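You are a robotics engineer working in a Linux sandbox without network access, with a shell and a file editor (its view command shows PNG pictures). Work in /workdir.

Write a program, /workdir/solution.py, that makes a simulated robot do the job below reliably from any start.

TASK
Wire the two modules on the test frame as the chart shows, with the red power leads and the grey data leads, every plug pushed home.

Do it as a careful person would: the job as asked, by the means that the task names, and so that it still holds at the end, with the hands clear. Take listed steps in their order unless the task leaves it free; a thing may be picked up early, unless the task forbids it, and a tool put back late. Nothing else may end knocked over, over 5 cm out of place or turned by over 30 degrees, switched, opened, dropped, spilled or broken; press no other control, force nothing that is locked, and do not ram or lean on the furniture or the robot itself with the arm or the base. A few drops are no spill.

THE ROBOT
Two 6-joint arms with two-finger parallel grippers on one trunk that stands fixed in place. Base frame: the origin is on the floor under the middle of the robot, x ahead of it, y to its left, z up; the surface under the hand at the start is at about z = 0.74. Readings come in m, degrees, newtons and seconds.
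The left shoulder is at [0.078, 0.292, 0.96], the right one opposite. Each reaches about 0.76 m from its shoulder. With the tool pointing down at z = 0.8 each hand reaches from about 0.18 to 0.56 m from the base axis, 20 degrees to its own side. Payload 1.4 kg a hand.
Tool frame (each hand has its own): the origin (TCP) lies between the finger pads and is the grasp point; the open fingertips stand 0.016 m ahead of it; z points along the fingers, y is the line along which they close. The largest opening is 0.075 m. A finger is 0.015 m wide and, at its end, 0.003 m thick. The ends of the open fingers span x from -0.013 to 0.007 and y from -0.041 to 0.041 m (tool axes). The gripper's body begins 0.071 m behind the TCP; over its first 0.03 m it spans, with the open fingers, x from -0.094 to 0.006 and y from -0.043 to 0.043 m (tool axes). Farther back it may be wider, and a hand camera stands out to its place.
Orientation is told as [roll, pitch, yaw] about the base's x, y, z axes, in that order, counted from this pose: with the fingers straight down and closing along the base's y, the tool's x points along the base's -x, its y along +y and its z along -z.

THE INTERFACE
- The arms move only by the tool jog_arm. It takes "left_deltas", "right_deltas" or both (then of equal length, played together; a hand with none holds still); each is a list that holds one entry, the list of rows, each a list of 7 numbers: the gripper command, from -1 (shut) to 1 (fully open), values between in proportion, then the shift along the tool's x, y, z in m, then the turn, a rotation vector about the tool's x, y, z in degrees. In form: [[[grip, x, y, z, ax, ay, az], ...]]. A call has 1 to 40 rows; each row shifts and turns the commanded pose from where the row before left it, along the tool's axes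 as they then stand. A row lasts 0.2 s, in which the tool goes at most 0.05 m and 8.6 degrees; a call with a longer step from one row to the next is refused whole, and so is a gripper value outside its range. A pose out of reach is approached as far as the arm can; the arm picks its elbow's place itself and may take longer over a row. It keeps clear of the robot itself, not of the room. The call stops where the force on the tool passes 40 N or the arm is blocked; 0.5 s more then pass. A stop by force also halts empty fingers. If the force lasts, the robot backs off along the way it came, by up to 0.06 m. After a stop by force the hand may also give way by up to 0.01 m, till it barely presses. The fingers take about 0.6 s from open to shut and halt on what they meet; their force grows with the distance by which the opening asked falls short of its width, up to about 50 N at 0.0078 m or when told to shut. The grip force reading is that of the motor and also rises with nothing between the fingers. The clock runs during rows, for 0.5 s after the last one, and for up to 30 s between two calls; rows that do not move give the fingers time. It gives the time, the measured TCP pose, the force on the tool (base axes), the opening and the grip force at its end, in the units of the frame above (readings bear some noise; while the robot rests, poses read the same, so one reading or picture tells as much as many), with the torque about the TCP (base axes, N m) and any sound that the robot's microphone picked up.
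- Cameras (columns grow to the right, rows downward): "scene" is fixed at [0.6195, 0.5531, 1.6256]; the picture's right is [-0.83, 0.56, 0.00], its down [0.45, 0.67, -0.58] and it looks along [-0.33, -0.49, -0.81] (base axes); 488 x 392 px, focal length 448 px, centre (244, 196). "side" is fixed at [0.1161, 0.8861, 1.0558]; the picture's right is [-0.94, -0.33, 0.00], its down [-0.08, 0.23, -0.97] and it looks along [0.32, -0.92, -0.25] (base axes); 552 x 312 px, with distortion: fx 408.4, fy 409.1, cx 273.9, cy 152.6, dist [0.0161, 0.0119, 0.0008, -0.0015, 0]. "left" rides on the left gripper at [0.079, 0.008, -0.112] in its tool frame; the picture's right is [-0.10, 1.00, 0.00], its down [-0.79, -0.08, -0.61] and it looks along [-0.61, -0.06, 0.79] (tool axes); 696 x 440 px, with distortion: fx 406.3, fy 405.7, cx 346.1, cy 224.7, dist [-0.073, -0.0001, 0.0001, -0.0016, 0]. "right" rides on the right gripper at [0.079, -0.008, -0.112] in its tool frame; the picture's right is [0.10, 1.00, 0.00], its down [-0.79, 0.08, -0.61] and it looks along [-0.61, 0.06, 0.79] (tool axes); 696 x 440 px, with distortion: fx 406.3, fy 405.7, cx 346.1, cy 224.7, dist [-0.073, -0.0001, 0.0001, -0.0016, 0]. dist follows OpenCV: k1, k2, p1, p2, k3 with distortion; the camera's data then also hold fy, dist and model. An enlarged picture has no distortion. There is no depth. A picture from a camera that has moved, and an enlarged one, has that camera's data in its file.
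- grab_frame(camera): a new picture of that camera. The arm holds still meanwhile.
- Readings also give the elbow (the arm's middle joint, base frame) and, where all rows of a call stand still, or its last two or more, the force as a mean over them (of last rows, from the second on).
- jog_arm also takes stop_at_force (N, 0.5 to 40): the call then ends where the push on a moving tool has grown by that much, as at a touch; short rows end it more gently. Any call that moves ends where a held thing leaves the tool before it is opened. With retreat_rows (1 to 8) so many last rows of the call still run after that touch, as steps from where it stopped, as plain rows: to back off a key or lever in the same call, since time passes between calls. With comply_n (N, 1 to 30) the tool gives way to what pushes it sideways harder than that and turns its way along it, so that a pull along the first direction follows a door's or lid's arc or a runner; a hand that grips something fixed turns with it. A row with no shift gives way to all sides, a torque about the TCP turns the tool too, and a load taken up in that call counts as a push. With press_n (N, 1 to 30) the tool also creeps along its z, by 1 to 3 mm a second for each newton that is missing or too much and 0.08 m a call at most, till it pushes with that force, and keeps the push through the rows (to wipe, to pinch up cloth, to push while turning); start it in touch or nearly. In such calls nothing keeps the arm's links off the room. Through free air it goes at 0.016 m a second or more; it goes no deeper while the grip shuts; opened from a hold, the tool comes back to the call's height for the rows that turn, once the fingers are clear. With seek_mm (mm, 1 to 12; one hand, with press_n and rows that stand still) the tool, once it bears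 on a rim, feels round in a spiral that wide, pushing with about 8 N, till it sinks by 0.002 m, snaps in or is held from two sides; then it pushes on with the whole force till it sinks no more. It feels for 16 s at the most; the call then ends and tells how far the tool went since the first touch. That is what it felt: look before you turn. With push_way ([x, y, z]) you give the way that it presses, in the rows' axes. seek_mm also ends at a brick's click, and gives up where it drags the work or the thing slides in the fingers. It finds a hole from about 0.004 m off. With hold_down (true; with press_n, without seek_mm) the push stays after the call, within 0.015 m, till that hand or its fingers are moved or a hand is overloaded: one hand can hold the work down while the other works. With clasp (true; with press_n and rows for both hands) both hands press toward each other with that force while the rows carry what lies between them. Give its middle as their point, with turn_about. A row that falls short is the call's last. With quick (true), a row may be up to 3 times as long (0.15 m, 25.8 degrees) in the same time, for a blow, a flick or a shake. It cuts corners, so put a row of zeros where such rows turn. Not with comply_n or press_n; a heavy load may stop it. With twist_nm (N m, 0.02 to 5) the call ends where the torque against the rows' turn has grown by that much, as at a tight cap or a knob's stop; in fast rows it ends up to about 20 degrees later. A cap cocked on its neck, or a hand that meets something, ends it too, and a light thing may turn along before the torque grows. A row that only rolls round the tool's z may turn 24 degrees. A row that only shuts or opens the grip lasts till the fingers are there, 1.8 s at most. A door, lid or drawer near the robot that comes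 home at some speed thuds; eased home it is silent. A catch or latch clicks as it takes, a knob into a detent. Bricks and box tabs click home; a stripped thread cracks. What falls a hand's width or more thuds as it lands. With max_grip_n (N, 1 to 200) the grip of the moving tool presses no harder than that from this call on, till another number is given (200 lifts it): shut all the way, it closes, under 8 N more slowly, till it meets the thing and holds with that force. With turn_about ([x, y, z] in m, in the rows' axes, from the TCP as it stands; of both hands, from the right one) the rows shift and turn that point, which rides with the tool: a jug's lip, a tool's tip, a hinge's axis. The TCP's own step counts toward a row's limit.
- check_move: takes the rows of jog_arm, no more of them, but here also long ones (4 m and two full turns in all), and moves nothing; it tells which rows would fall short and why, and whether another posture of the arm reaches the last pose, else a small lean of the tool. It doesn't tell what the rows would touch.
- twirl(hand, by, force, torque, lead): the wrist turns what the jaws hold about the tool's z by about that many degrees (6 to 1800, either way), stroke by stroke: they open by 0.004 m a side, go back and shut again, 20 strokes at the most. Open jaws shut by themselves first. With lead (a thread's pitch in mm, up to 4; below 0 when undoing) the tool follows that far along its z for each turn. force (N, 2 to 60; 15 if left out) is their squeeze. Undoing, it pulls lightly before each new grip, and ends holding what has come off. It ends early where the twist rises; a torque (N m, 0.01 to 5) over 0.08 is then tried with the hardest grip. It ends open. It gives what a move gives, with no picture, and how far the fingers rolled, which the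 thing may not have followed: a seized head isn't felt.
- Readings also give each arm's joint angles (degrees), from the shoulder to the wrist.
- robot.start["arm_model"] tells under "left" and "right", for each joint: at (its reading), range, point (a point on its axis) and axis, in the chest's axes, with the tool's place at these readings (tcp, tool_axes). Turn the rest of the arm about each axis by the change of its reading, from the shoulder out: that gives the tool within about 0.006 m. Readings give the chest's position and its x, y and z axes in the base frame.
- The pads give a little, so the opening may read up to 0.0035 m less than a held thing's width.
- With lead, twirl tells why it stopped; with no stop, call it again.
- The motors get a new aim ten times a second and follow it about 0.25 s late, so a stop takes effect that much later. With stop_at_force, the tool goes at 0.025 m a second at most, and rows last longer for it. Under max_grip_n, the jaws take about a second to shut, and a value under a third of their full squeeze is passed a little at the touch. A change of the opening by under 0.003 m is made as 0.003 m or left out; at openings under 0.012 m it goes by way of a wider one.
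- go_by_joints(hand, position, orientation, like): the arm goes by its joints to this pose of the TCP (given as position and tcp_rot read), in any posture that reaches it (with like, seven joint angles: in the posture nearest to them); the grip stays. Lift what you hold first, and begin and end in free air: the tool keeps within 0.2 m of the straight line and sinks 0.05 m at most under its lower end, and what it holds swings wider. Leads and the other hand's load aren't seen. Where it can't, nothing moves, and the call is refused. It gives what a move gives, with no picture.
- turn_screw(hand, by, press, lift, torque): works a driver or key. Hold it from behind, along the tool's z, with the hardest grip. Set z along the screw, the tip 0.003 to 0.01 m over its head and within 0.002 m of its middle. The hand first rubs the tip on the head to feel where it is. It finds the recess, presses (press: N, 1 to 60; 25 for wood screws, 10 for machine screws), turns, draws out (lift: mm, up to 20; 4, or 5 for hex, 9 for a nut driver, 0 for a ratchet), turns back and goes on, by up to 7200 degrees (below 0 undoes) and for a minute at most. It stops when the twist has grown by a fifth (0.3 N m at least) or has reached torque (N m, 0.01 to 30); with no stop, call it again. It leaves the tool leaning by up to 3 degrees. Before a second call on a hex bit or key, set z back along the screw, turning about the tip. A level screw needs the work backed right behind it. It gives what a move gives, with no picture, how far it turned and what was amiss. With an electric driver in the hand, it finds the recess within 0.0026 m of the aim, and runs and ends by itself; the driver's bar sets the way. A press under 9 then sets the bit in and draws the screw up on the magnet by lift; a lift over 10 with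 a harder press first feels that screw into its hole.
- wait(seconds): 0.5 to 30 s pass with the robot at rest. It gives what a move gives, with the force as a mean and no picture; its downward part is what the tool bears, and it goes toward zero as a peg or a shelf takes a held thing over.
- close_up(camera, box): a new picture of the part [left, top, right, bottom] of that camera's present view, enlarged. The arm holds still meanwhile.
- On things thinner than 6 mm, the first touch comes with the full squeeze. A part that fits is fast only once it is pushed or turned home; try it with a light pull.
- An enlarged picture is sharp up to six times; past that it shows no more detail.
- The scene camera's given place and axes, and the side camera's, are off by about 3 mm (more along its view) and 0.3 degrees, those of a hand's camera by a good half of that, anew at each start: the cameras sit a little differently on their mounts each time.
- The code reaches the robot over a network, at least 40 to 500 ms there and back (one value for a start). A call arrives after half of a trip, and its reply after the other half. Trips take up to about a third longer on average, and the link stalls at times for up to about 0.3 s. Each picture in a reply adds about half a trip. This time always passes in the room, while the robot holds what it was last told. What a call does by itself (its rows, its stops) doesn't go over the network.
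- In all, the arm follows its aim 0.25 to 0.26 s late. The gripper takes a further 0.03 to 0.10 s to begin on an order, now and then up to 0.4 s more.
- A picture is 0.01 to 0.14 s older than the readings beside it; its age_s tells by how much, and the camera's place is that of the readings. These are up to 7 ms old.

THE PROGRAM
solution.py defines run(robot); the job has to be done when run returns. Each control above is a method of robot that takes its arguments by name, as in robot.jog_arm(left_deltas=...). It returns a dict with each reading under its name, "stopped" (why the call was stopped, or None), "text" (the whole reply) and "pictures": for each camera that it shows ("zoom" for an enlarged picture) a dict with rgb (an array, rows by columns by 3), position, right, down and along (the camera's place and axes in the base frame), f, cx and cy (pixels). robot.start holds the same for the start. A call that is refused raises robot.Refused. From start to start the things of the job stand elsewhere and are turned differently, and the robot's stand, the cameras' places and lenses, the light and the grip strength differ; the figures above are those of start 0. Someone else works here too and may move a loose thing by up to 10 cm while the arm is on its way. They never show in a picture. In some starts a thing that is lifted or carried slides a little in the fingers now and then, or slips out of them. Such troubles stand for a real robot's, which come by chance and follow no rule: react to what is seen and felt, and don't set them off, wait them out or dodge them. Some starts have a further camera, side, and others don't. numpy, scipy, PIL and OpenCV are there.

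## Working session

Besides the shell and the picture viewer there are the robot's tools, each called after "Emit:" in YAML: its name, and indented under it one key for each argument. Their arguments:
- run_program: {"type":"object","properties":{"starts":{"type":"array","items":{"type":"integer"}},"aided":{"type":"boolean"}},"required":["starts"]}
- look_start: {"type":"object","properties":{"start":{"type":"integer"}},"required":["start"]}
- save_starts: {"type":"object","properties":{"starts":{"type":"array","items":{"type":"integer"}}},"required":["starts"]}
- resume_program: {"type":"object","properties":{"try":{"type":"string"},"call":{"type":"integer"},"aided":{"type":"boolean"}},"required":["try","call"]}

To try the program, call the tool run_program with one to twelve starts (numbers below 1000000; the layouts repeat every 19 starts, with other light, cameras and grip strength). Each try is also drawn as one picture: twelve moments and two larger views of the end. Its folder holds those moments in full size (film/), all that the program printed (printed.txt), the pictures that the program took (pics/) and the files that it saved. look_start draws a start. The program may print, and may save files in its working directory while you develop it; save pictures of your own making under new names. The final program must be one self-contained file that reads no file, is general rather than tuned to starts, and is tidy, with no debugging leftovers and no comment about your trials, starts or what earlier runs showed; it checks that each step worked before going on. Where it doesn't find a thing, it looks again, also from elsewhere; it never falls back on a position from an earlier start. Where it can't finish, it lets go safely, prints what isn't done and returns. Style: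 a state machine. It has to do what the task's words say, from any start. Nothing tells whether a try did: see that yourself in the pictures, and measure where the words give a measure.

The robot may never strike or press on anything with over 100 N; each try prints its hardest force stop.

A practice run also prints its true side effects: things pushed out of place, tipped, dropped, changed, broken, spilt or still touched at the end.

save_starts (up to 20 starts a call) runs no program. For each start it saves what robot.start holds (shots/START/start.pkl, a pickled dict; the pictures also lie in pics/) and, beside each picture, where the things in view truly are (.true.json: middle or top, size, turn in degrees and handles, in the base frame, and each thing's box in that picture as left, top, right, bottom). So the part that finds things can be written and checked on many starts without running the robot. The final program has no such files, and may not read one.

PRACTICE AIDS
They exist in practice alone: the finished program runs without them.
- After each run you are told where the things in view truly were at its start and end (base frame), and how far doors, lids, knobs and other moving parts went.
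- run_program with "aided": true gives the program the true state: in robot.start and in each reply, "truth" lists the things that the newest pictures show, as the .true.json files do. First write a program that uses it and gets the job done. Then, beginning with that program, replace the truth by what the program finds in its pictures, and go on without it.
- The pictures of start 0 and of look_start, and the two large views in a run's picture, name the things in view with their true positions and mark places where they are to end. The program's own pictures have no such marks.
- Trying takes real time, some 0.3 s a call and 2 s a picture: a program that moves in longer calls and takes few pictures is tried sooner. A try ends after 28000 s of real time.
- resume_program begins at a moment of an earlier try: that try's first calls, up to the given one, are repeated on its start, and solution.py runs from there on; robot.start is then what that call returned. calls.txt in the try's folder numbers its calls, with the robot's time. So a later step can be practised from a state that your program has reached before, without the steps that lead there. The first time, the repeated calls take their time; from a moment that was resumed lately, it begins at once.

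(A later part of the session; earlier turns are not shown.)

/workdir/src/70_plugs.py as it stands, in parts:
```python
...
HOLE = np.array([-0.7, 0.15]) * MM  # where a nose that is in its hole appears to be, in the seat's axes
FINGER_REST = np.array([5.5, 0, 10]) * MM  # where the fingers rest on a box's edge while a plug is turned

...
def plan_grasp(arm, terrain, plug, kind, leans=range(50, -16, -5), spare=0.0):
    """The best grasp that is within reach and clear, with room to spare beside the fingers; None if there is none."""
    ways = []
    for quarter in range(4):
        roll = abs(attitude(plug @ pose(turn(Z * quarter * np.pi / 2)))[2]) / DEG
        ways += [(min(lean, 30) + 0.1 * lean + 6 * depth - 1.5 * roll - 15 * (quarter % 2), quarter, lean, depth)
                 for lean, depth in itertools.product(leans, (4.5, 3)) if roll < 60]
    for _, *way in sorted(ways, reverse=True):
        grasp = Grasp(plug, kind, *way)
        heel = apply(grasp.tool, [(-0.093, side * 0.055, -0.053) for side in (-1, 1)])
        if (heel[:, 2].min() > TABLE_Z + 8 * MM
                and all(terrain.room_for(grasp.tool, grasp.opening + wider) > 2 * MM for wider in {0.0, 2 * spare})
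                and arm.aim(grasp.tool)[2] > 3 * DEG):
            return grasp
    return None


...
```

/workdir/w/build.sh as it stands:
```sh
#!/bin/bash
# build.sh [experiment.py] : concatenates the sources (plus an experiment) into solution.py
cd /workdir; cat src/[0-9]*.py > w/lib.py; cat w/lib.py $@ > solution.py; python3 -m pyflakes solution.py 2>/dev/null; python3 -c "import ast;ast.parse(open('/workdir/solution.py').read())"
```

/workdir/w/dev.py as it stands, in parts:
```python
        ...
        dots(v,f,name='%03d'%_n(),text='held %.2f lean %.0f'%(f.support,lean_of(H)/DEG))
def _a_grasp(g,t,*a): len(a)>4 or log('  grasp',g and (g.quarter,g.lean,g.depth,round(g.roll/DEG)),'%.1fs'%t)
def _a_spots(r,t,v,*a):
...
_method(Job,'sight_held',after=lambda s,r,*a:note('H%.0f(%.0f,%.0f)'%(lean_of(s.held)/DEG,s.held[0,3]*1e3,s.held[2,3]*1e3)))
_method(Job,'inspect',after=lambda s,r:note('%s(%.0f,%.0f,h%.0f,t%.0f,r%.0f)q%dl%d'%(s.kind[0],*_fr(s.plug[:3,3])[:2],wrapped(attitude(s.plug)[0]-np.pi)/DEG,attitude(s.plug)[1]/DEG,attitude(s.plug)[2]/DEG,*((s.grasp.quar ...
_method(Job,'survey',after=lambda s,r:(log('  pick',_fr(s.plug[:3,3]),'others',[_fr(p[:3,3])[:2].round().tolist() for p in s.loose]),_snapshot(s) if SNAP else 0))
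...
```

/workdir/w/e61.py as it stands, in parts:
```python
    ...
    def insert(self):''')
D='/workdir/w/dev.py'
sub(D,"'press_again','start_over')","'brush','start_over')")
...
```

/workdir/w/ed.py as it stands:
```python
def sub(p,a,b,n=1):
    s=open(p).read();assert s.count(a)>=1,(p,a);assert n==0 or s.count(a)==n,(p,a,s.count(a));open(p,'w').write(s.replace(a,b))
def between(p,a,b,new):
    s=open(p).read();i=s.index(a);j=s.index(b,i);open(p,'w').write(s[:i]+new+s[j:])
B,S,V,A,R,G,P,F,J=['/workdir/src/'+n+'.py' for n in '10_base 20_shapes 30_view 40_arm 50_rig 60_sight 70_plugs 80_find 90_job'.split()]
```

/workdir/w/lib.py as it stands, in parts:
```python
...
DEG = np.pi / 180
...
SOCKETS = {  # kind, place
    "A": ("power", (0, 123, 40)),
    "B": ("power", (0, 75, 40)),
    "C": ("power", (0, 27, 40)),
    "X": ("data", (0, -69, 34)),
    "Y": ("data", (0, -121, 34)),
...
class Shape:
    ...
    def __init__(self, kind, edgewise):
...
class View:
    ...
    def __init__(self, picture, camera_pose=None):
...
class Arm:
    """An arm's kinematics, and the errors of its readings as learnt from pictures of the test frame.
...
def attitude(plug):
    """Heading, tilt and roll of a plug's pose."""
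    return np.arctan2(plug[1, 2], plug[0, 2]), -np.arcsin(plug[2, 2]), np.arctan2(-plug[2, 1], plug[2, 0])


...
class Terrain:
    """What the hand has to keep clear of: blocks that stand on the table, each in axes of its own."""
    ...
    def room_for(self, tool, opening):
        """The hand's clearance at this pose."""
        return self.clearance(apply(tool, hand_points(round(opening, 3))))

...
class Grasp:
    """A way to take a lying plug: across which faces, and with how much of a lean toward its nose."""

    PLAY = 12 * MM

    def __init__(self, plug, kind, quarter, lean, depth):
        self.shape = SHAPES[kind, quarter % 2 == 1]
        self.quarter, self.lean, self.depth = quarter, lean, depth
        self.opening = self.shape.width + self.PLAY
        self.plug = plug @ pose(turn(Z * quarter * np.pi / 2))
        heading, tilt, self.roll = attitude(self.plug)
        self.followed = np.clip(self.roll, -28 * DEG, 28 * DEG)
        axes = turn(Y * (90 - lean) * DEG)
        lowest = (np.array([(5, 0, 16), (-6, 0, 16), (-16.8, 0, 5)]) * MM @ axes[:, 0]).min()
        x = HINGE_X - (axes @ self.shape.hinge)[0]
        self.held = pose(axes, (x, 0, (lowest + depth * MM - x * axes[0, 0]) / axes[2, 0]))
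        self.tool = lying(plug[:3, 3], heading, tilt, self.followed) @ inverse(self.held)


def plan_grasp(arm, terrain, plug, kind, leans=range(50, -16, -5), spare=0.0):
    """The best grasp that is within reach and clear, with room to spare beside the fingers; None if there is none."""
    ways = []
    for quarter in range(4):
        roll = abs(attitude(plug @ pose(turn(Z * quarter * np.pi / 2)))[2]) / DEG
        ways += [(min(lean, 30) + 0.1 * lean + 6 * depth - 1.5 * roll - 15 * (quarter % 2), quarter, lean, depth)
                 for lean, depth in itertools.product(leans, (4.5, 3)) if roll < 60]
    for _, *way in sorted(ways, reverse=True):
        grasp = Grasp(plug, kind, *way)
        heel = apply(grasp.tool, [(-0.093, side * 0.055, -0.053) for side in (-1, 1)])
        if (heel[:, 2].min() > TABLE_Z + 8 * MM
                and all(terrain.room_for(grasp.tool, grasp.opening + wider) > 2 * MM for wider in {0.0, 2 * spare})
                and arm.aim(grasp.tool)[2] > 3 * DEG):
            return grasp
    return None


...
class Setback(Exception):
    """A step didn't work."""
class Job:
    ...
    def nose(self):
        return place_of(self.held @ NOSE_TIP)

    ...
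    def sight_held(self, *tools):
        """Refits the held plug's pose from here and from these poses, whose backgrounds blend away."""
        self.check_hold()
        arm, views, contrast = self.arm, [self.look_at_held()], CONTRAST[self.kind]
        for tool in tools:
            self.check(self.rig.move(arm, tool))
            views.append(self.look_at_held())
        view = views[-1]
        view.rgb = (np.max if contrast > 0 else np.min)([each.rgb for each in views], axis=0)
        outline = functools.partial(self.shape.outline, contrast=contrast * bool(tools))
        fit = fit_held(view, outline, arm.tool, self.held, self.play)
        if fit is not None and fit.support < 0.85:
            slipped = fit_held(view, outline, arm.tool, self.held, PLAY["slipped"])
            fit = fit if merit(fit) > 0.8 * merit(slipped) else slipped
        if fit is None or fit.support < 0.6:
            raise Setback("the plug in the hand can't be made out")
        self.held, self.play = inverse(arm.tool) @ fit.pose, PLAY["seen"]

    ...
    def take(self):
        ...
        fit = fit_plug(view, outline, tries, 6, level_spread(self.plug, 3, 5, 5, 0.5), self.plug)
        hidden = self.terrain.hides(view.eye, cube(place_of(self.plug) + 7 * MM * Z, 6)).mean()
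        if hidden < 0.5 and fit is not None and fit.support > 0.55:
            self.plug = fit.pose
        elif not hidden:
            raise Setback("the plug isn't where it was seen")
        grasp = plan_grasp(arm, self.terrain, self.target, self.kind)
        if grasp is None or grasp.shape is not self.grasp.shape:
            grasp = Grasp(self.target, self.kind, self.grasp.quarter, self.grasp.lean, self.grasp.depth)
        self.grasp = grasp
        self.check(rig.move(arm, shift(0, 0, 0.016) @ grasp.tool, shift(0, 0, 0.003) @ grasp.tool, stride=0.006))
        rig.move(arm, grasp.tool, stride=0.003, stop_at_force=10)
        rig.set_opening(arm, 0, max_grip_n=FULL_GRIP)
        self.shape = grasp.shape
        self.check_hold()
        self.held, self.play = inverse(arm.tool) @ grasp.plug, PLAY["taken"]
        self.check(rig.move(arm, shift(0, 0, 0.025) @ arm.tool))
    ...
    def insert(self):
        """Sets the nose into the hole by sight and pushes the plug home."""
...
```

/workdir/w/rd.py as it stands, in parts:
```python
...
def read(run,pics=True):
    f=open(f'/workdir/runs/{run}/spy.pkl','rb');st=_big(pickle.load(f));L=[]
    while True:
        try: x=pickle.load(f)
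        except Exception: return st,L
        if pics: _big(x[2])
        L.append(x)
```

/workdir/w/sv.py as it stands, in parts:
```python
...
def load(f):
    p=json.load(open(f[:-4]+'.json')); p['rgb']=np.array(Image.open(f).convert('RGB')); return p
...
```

View /workdir/w/a.png

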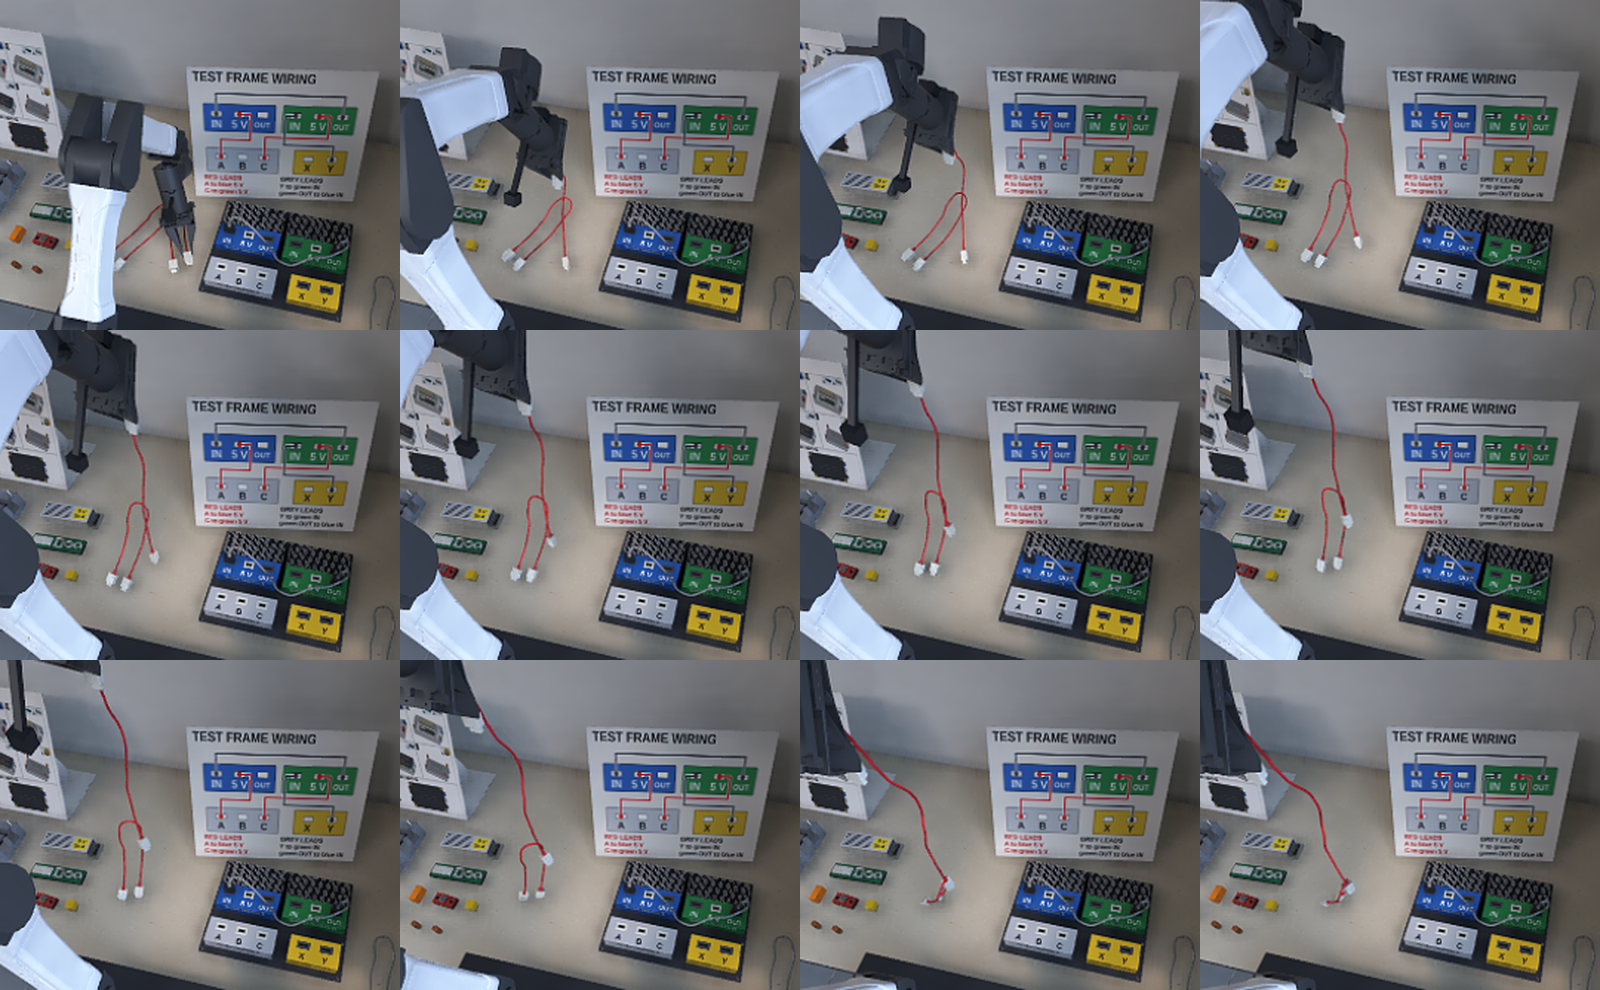

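```bash
cd /workdir && d=runs/073_start989035; sed -n '/^\[720\]/,/^\[797\]/p' $d/log.txt | grep -v -E "frame \[|plug \[.*FALSE|plug none" | cut -c1-170 | head -70; ls $d/v*.jpg | sed 's/.*\/v//; s/.jpg//' | sort -n | awk '$1+0>=636 && $1+0<=797' | tr '\n' ' '
```

```text
[720]   seated fit [ 3.7 -2.5  0.7  1.   1.4 -2. ] 0.79
[720]   seated green IN 0.0031816203423354304
[720] grip right green IN
[725] unplug right green IN
[726]   jog  [-0.5 -0.1 -1.5] 25.2 pop 
[726] present right green IN
[733]   plug [102.7 -35.6  76.6] [   2.6   85.1 -177. ] 0.58 45 0.2s true d[-6.4  5.   2.4] yaw 179 tilt 5
[733]   held lean 14.9 [-6.4 -0.2 11.2] open 25.2
[733]   plug [104.  -35.6  75.7] [   1.    85.1 -178.5] 0.58 45 0.3s true d[-7.7  4.9  3.3] yaw 179 tilt 5
[733]   held lean 14.9 [-7.4 -0.2 12.4] open 25.2
[733] SETBACK the plug in the hand can't be made out
[734] recover right green IN
[736] lay_down right green IN
[740] choose right green IN
[740] survey right green IN
[742]   spots [[-95, -66], [152, -176], [-93, -85]] 0.5s
[743]   plug [-101.9  -79.9   15.3] [-172.   -16.2  -11.6] 0.76 52 0.7s true d[-4.   2.8  3.7] yaw -169 tilt 64
[743]   plug [-101.7  -78.9   13.7] [-172.   -16.4  -11.5] 0.68 47 0.1s true d[-4.2  1.8  5.3] yaw -169 tilt 64
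[743]   plug [-102.   -80.2   16.1] [161.1  26.3 126.8] 0.90 67 1.7s true d[-3.9  3.1  2.9] yaw -169 tilt 64
[743]   plug [-102.1  -80.5   16.6] [161.1  26.4 127.1] 0.91 68 0.1s true d[-3.8  3.4  2.4] yaw -169 tilt 64
[743]   pick [-102.1  -80.5   16.6] others []
[744] inspect right green IN
[746]   plug [-100.1  -80.5   16.2] [160.5  26.3 127.3] 0.76 89 0.6s true d[-5.8  3.4  2.8] yaw -169 tilt 64
[746]   plug [-100.2  -80.5   16.4] [160.5  26.2 127.2] 0.76 89 0.1s true d[-5.7  3.4  2.6] yaw -169 tilt 64
[746]   plug [-100.1  -80.5   16.2] [160.5  26.3 127.3] 0.76 89 1.6s true d[-5.8  3.4  2.8] yaw -169 tilt 64
[746]   plug [-100.2  -80.5   16.4] [160.5  26.2 127.2] 0.76 89 0.1s true d[-5.7  3.4  2.6] yaw -169 tilt 64
[746]   grasp (3, 35, 4.5, 37) 0.0s
[746] take right green IN
[748]   plug [-101.3  -81.6   16.3] [160.6  26.4 127.1] 0.91 104 0.2s true d[-4.6  4.5  2.7] yaw -169 tilt 64
[748]   grasp (3, 35, 4.5, 37) 0.0s
[750]   jog {'stop_at_force': 10} [-1.  -0.7 12.2] 24.7  
[753]   plug [-101.3  -82.1   37.2] [158.6  21.6  28.5] 0.92 79 0.2s true d[-3.6  2.1 -1.2] yaw -171 tilt 70
[753]   held lean 60.2 [-0.2 -0.3 16.6] open 12.2
[753] assign right green IN
[753] pivot right green IN
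[769]   jog  [ 3.2  6.9 -4.2] 12.0  stopped in row 6 (right hand): the force on the tool passed its limit at 49 N (the readings are from after the stop); the commanded po
[769] SETBACK stopped in row 6 (right hand): the force on the tool passed its limit at 49 N (the readings are from after the stop); the commanded pose is now the measured
[770] recover right green IN
[772]   jog  [-0.3  2.6 -4.9] 12.0  stopped in row 4 (right hand): the force on the tool passed its limit at 42 N (the readings are from after the stop); the commanded po
[772] lay_down right green IN
[773]   jog  [ 2.4  5.3 -3.2] 12.0  stopped in row 3 (right hand): the force on the tool passed its limit at 45 N (the readings are from after the stop); the commanded po
[773] SETBACK stopped in row 3 (right hand): the force on the tool passed its limit at 45 N (the readings are from after the stop); the commanded pose is now the measured
[774] recover right green IN
[776]   jog  [ 1.5  2.6 -5.7] 12.0  stopped in row 4 (right hand): the force on the tool passed its limit at 44 N (the readings are from after the stop); the commanded po
[776] lay_down right green IN
[777]   jog  [-2.5  2.7 -4.9] 12.0  stopped in row 3 (right hand): the force on the tool passed its limit at 51 N (the readings are from after the stop); the commanded po
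[777] SETBACK stopped in row 3 (right hand): the force on the tool passed its limit at 51 N (the readings are from after the stop); the commanded pose is now the measured
[778] recover right green IN
[780]   jog  [ 4.1  6.  -3.3] 12.0  stopped in row 4 (right hand): the force on the tool passed its limit at 46 N (the readings are from after the stop); the commanded po
[780] lay_down right green IN
[781]   jog  [ 2.6  6.2 -4.8] 12.0  stopped in row 3 (right hand): the force on the tool passed its limit at 47 N (the readings are from after the stop); the commanded po
[781] SETBACK stopped in row 3 (right hand): the force on the tool passed its limit at 47 N (the readings are from after the stop); the commanded pose is now the measured
[782] recover right green IN
[784]   jog  [ 3.9  7.  -4. ] 12.0  stopped in row 4 (right hand): the force on the tool passed its limit at 48 N (the readings are from after the stop); the commanded po
[784] lay_down right green IN
[785]   jog  [ 4.8  7.1 -2.7] 12.0  stopped in row 2 (right hand): the force on the tool passed its limit at 50 N (the readings are from after the stop); the commanded po
[785] SETBACK stopped in row 2 (right hand): the force on the tool passed its limit at 50 N (the readings are from after the stop); the commanded pose is now the measured
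[786] recover right green IN
[788]   jog  [ 1.1  3.1 -3.9] 12.0  stopped in row 4 (right hand): the force on the tool passed its limit at 44 N (the readings are from after the stop); the commanded po
[788] lay_down right green IN
[789]   jog  [ 2.4  6.  -3.4] 12.0  stopped in row 3 (right hand): the force on the tool passed its limit at 42 N (the readings are from after the stop); the commanded po
[789] SETBACK stopped in row 3 (right hand): the force on the tool passed its limit at 42 N (the readings are from after the stop); the commanded pose is now the measured
[790] recover right green IN
[792] lay_down right green IN
[794]   jog {'stop_at_force': 8} [0.4 0.2 2.9] 12.0  stopped in row 3 (right hand): the force on the tool changed by as much as was asked; the commanded pose now lies on 
[796] choose right green IN
[796] survey right green IN
[798]   spots [[-68, -91], [151, -176], [-58, -454]] 0.5s
[799]   plug [-59.1 -90.3  10.3] [-159.1  -10.    -4.1] 0.59 73 0.9s true d[-5.8 -1.9 10.7] yaw -149 tilt 48
[799]   plug [-59.  -90.1  10. ] [-159.1   -9.4   -4.1] 0.57 71 0.1s true d[-5.9 -2.1 11. ] yaw -149 tilt 48
637 640 643 645 650 651 653 654 656 657 659 660 662 663 665 666 668 674 679 683 693 696 699 704 705 707 708 710 711 713 714 716 717 719 720 722 728 733 734s 742 743 744s 746 748 753 755 770s 774s 778s 782s 786s 790s 
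```

```bash
cd /workdir && d=runs/073_start989035; w/m 4 0.57 $d/v{637,645,660,683,696,714,717,733,734s,744s,755,770s}.jpg
```

```text
(no output)
```

View /workdir/w/a.png

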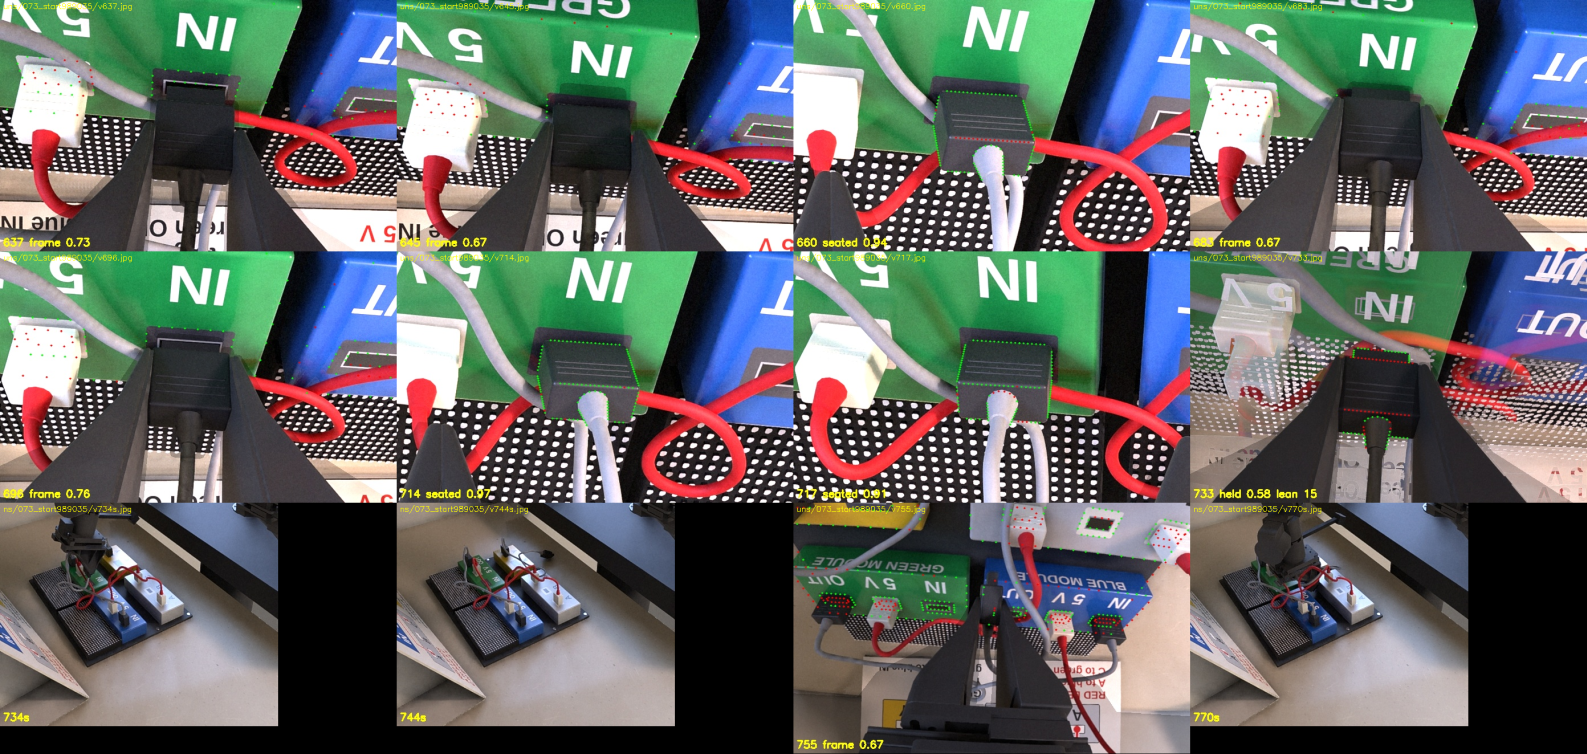

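```bash
cd /workdir; w/s 073 | grep -E "==|!!|slide|brush|press_home|start_over|held|TILT" | grep -v "no loose" | sed -n '1,200p' | awk '/^== 073_start989035/{skip=1;next} /^==/{skip=0} !skip' | cut -c1-230; grep -h -B4 "can't be made out" runs/073*/log.txt runs/068*/log.txt | grep -E "plug \[" | cut -c1-140
```

```text
== 073_start164997
293 S start_over340
== 073_start218149
264 S p(-39,199,h-7,t-3,r29)q9l99 slide272 !!280:isn't where it was seen!!
284 S p(-38,201,h-7,t-3,r29)q9l99 slide292 !!300:isn't where it was seen!!
304 S start_over310
== 073_start444051
162 S p(51,244,h-10,t-3,r0)q0l15 H70(7,14) pv179 pr197 H16(-3,21) * t1.4 press_home219 F-0.1 OK:A
282 G <pop> pr289 H20(-3,12) * t1.3 press_home307 F-0.2 OK:green 5 V
313 G <pop> pr320 H18(-3,12) t7.7 * t1.1 press_home345 F-0.3 OK:C
== 073_start541793
279 S p(-36,205,h-14,t-3,r30)q9l99 slide287 !!295:isn't where it was seen!!
299 S p(-36,206,h-14,t-3,r30)q9l99 slide307 !!315:isn't where it was seen!!
319 S start_over325
== 073_start582027
32 S d(18,-224,h-9,t1,r-0)q0l25 H66(6,16) pv51 pr67 H18(-3,18) * t1.2 press_home85 F-0.0 OK:green OUT
190 S p(-97,172,h-26,t-3,r0)q0l5 H88(8,13) pv210 pr230 H28(-6,23) pr242 H49(-3,24) !!249:the fingers hold too little of the plug!! lay_down252
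256 S p(-109,108,h-27,t32,r155)q2l45 H50(2,20) pv275 pr289 H30(-5,22) pr301 H54(-2,20) pv308 pr323 H23(-12,23) !!330:the fingers hold too little of the plug!! lay_down333
617 S p(43,228,h-25,t-3,r15)q0l10 H80(8,16) pv630 pr648 H14(-4,22) * t0.9 press_home666 F-0.9 OK:A
817 G <pop> pr823 H15(-5,11) brush834 t4.4 * F0.0 OK:green IN
== 073_start614666
== 073_start62863
== 073_start676013
99 S d(-58,-182,h39,t4,r0)q9l99 slide112 d(-40,-201,h-133,t8,r-0)q0l40 !!128:in the hand can't be made out!! lay_down131
258 S p(19,264,h-52,t5,r-0)q0l25 H65(6,17) pv275 pr291 H14(-3,20) * t0.0 press_home317 F-1.1 OK:C
506 S d(-125,-207,h-16,t5,r-1)q9l99 slide518 d(-111,-193,h-16,t1,r-0)q0l30 H67(6,19) pv534 pr550 H25(-6,19) t4.2 * F-0.6 OK:Y
== 073_start69669
97 S d(-9,-184,h49,t6,r-0)q9l99 slide105 d(-1,-204,h56,t2,r1)q0l-5 H101(10,9) pv121 pr143 H19(-6,18) t4.3 * F-0.3 OK:X
208 S p(-42,220,h-26,t-3,r0)q0l5 H85(9,12) lay_out231 pv237 pr256 H12(-2,21) * t1.0 press_home280 F-0.5 OK:A
344 G <pop> pr350 H17(-4,10) * t-0.3 press_home370 F-0.4 OK:C
437 S p(5,185,h-27,t-1,r0)q9l99 slide443 p(24,205,h-38,t-2,r0)q0l-5 H95(11,10) pv459 pr479 H17(-2,21) t4.1 * F0.1 OK:A
== 073_start849085
104 S start_over131
355 S p(-37,212,h-14,t-3,r28)q9l99 slide363 !!371:isn't where it was seen!!
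375 S p(-38,211,h-14,t-3,r28)q9l99 slide383 !!391:isn't where it was seen!!
395 S start_over401
796 S d(109,-308,h104,t-0,r0)q0l30 !!809:in the hand can't be made out!! lay_down812
== 073_start869587
340 G <pop> pr346 H23(-7,13) * t1.0 press_home364 F-0.7 OK:C
643 G <pop> pr649 H16(-5,11) brush660 t6.3 * F-0.2 OK:green IN
[128]   plug [ -33.3 -203.2   30. ] [47.2 -0.8  1.1] 0.60 59 0.3s true d[-0.9  7.2 -0. ] yaw -133 tilt 90
[128]   plug [ -31.8 -202.4   29. ] [49.8 55.4  3. ] 0.51 53 0.4s true d[-2.5  6.5  1. ] yaw -133 tilt 90
[809]   plug [ 105.4 -308.5   29. ] [-76.   -8.2   2. ] 0.49 57 0.2s true d[5.3 0.6 7. ] yaw 102 tilt 92
[809]   plug [ 105.4 -307.9   36.6] [-77.4  -1.5   1.6] 0.56 53 0.3s true d[ 5.3 -0.  -0.6] yaw 102 tilt 92
[733]   plug [102.7 -35.6  76.6] [   2.6   85.1 -177. ] 0.58 45 0.2s true d[-6.4  5.   2.4] yaw 179 tilt 5
[733]   plug [104.  -35.6  75.7] [   1.    85.1 -178.5] 0.58 45 0.3s true d[-7.7  4.9  3.3] yaw 179 tilt 5
[623]   plug [101.1 -32.9  75.6] [176.8  85.1  -3.3] 0.59 48 0.2s 
[623]   plug [103.3 -32.8  74.1] [-180.    85.5    0.1] 0.58 48 0.3s 
[595]   plug [ 99.7 -34.5  74.1] [-178.5   83.2    1.7] 0.56 48 0.2s 
[595]   plug [ 99.5 -34.5  74.2] [-178.7   83.2    1.4] 0.56 48 0.3s 
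```

```bash
cd /workdir && tar czf backup_src_073.tgz src && python3 - <<'E'
import sys; sys.path.insert(0,'/workdir/w')
from ed import *
# (iii) weak fits of a presented plug
sub(J,"if fit is None or fit.support < 0.6:\n            raise Setback(\"the plug in the hand can't be made out\")",
      "if fit is None or fit.support < (0.48 if tools else 0.6):\n            raise Setback(\"the plug in the hand can't be made out\")")
# (viii) follow a roll only in part where there is no room
sub(P,'def __init__(self, plug, kind, quarter, lean, depth):','def __init__(self, plug, kind, quarter, lean, depth, most_roll):')
sub(P,'self.quarter, self.lean, self.depth = quarter, lean, depth','self.way = quarter, lean, depth, most_roll')
sub(P,'''        heading, tilt, self.roll = attitude(self.plug)
        self.followed = np.clip(self.roll, -28 * DEG, 28 * DEG)
''','''        heading, tilt, roll = attitude(self.plug)
        followed = np.clip(roll, -most_roll * DEG, most_roll * DEG)
''')
sub(P,'heading, tilt, self.followed)','heading, tilt, followed)')
sub(P,'"""A way to take a lying plug: across which faces, and with how much of a lean toward its nose."""',
      '"""A way to take a lying plug: across which faces, leaning how far toward its nose, how deep, rolling how far."""')
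sub(P,'''        ways += [(min(lean, 30) + 0.1 * lean + 6 * depth - 1.5 * roll - 15 * (quarter % 2), quarter, lean, depth)
                 for lean, depth in itertools.product(leans, (4.5, 3)) if roll < 60]
''','''        rolls = [28] * int(roll < 60) + [roll - 18] * int(18 < roll < 36)  # the fingers square up a small rest
        ways += [(min(lean, 30) + 0.1 * lean + 6 * depth - 1.5 * roll - 15 * (quarter % 2) + 2 * most_roll,
                  quarter, lean, depth, most_roll)
                 for lean, depth, most_roll in itertools.product(leans, (4.5, 3), rolls)]
''')
sub(J,'grasp = Grasp(self.target, self.kind, self.grasp.quarter, self.grasp.lean, self.grasp.depth)','grasp = Grasp(self.target, self.kind, *self.grasp.way)')
s=open('w/dev.py').read()
s=s.replace("(g.quarter,g.lean,g.depth,round(g.roll/DEG))","g.way").replace("(s.grasp.quarter,s.grasp.lean)","s.grasp.way[:2]")
open('w/dev.py','w').write(s)
E
w/build.sh; cat > w/t93.py <<'E'
import sys,pickle; sys.path.insert(0,'/workdir/w')
from lib import *
np.set_printoptions(precision=1,suppress=True)
for d,n in (('073_start218149',272),('073_start541793',287),('073_start849085',363),('073_start69669',105),('073_start69669',443),('073_start989035',875)):
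    name,s,arms=pickle.load(open(f'/workdir/runs/{d}/state{n}.pkl','rb'))
    a=Arm.__new__(Arm); a.__dict__=s['arm'][2]
    kind=SOCKETS[s['lead'][0]][0]; t=Terrain(s['frame'],s['plugged'],s['loose'])
    g=plan_grasp(a,t,s['plug'],kind); print(d,name,np.array(attitude(s['plug']))/DEG,g and g.way)
    for mr in (28,20,12,6,0):
        print('   ',mr,[round(t.room_for(Grasp(s['plug'],kind,0,l,3,mr).tool,.031)*1e3) for l in (30,15,0,-15)])
E
python3 w/t93.py
```

```text
073_start218149 slide [172.6  -3.   28.8] (0, 20, 4.5, np.float64(10.772408408561187))
    28 [-10, 1, 1, 2]
    20 [-4, 4, 3, 4]
    12 [-9, 6, 6, 6]
    6 [-13, 5, 8, 8]
    0 [-15, 1, 7, 9]
073_start541793 slide [166.2  -2.8  29.6] (0, 20, 4.5, np.float64(11.601797951241767))
    28 [-10, 1, 1, 1]
    20 [-4, 3, 3, 4]
    12 [-9, 6, 6, 1]
    6 [-12, 5, 8, -1]
    0 [-14, 1, 8, -4]
073_start849085 slide [166.   -2.9  27.9] (0, 20, 4.5, np.float64(9.92655690675798))
    28 [-10, 2, 1, 2]
    20 [-4, 4, 4, 4]
    12 [-9, 6, 6, 6]
    6 [-12, 7, 8, 8]
    0 [-13, 3, 10, 10]
073_start69669 slide [-131.4    5.6   -0.3] None
    28 [-15, -10, -7, -3]
    20 [-15, -10, -7, -3]
    12 [-15, -10, -7, -3]
    6 [-15, -10, -7, -3]
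    0 [-15, -10, -7, -3]
073_start69669 slide [152.8  -0.9   0.2] None
    28 [-17, -5, -4, -3]
    20 [-17, -5, -4, -3]
    12 [-17, -5, -4, -3]
    6 [-17, -5, -4, -3]
    0 [-17, -5, -4, -3]
073_start989035 slide [-87.6   4.5   5.5] None
    28 [-15, -13, -13, -11]
    20 [-15, -13, -13, -11]
    12 [-15, -13, -13, -11]
    6 [-15, -13, -13, -11]
    0 [-14, -13, -12, -9]
```

```bash
cd /workdir && python3 - <<'E'
import sys; sys.path.insert(0,'/workdir/w')
from ed import *
between(P,"        rolls = [28] * int(roll < 60)","    for _, *way in sorted(ways",
'''        follows = {min(roll, most) for most, rest in ROLLS if roll < most + rest}
        ways += [(min(lean, 30) + 0.1 * lean + 6 * depth - 1.5 * roll - 6 * (max(follows) - follow) - 15 * (quarter % 2),
                  quarter, lean, depth, follow) for lean, depth, follow in itertools.product(leans, (4.5, 3), follows)]
''')
sub(P,"FINGER_REST = ","ROLLS = [(28, 32), (20, 18), (12, 18)]  # degrees of a plug's roll that the hand follows, and that the grip squares up\nFINGER_REST = ")
E
sed -n '/^def plan_grasp/,/^def plan_slide/p' src/70_plugs.py; cat w/ed.py; w/build.sh; python3 w/t93.py | grep 073
```

```text
def plan_grasp(arm, terrain, plug, kind, leans=range(50, -16, -5), spare=0.0):
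    """The best grasp that is within reach and clear, with room to spare beside the fingers; None if there is none."""
    ways = []
    for quarter in range(4):
        roll = abs(attitude(plug @ pose(turn(Z * quarter * np.pi / 2)))[2]) / DEG
        follows = {min(roll, most) for most, rest in ROLLS if roll < most + rest}
        ways += [(min(lean, 30) + 0.1 * lean + 6 * depth - 1.5 * roll - 6 * (max(follows) - follow) - 15 * (quarter % 2),
                  quarter, lean, depth, follow) for lean, depth, follow in itertools.product(leans, (4.5, 3), follows)]
    for _, *way in sorted(ways, reverse=True):
        grasp = Grasp(plug, kind, *way)
        heel = apply(grasp.tool, [(-0.093, side * 0.055, -0.053) for side in (-1, 1)])
        if (heel[:, 2].min() > TABLE_Z + 8 * MM
                and all(terrain.room_for(grasp.tool, grasp.opening + wider) > 2 * MM for wider in {0.0, 2 * spare})
                and arm.aim(grasp.tool)[2] > 3 * DEG):
            return grasp
    return None


def plan_slide(arm, terrain, plug, kind, tether):
def sub(p,a,b,n=1):
    s=open(p).read();assert s.count(a)>=1,(p,a);assert n==0 or s.count(a)==n,(p,a,s.count(a));open(p,'w').write(s.replace(a,b))
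def between(p,a,b,new):
    s=open(p).read();i=s.index(a);j=s.index(b,i);open(p,'w').write(s[:i]+new+s[j:])
B,S,V,A,R,G,P,F,J=['/workdir/src/'+n+'.py' for n in '10_base 20_shapes 30_view 40_arm 50_rig 60_sight 70_plugs 80_find 90_job'.split()]
073_start218149 slide [172.6  -3.   28.8] (0, 20, 4.5, 20)
073_start541793 slide [166.2  -2.8  29.6] (0, 20, 3, 20)
073_start849085 slide [166.   -2.9  27.9] (0, 20, 4.5, 20)
073_start69669 slide [-131.4    5.6   -0.3] None
073_start69669 slide [152.8  -0.9   0.2] None
073_start989035 slide [-87.6   4.5   5.5] None
```

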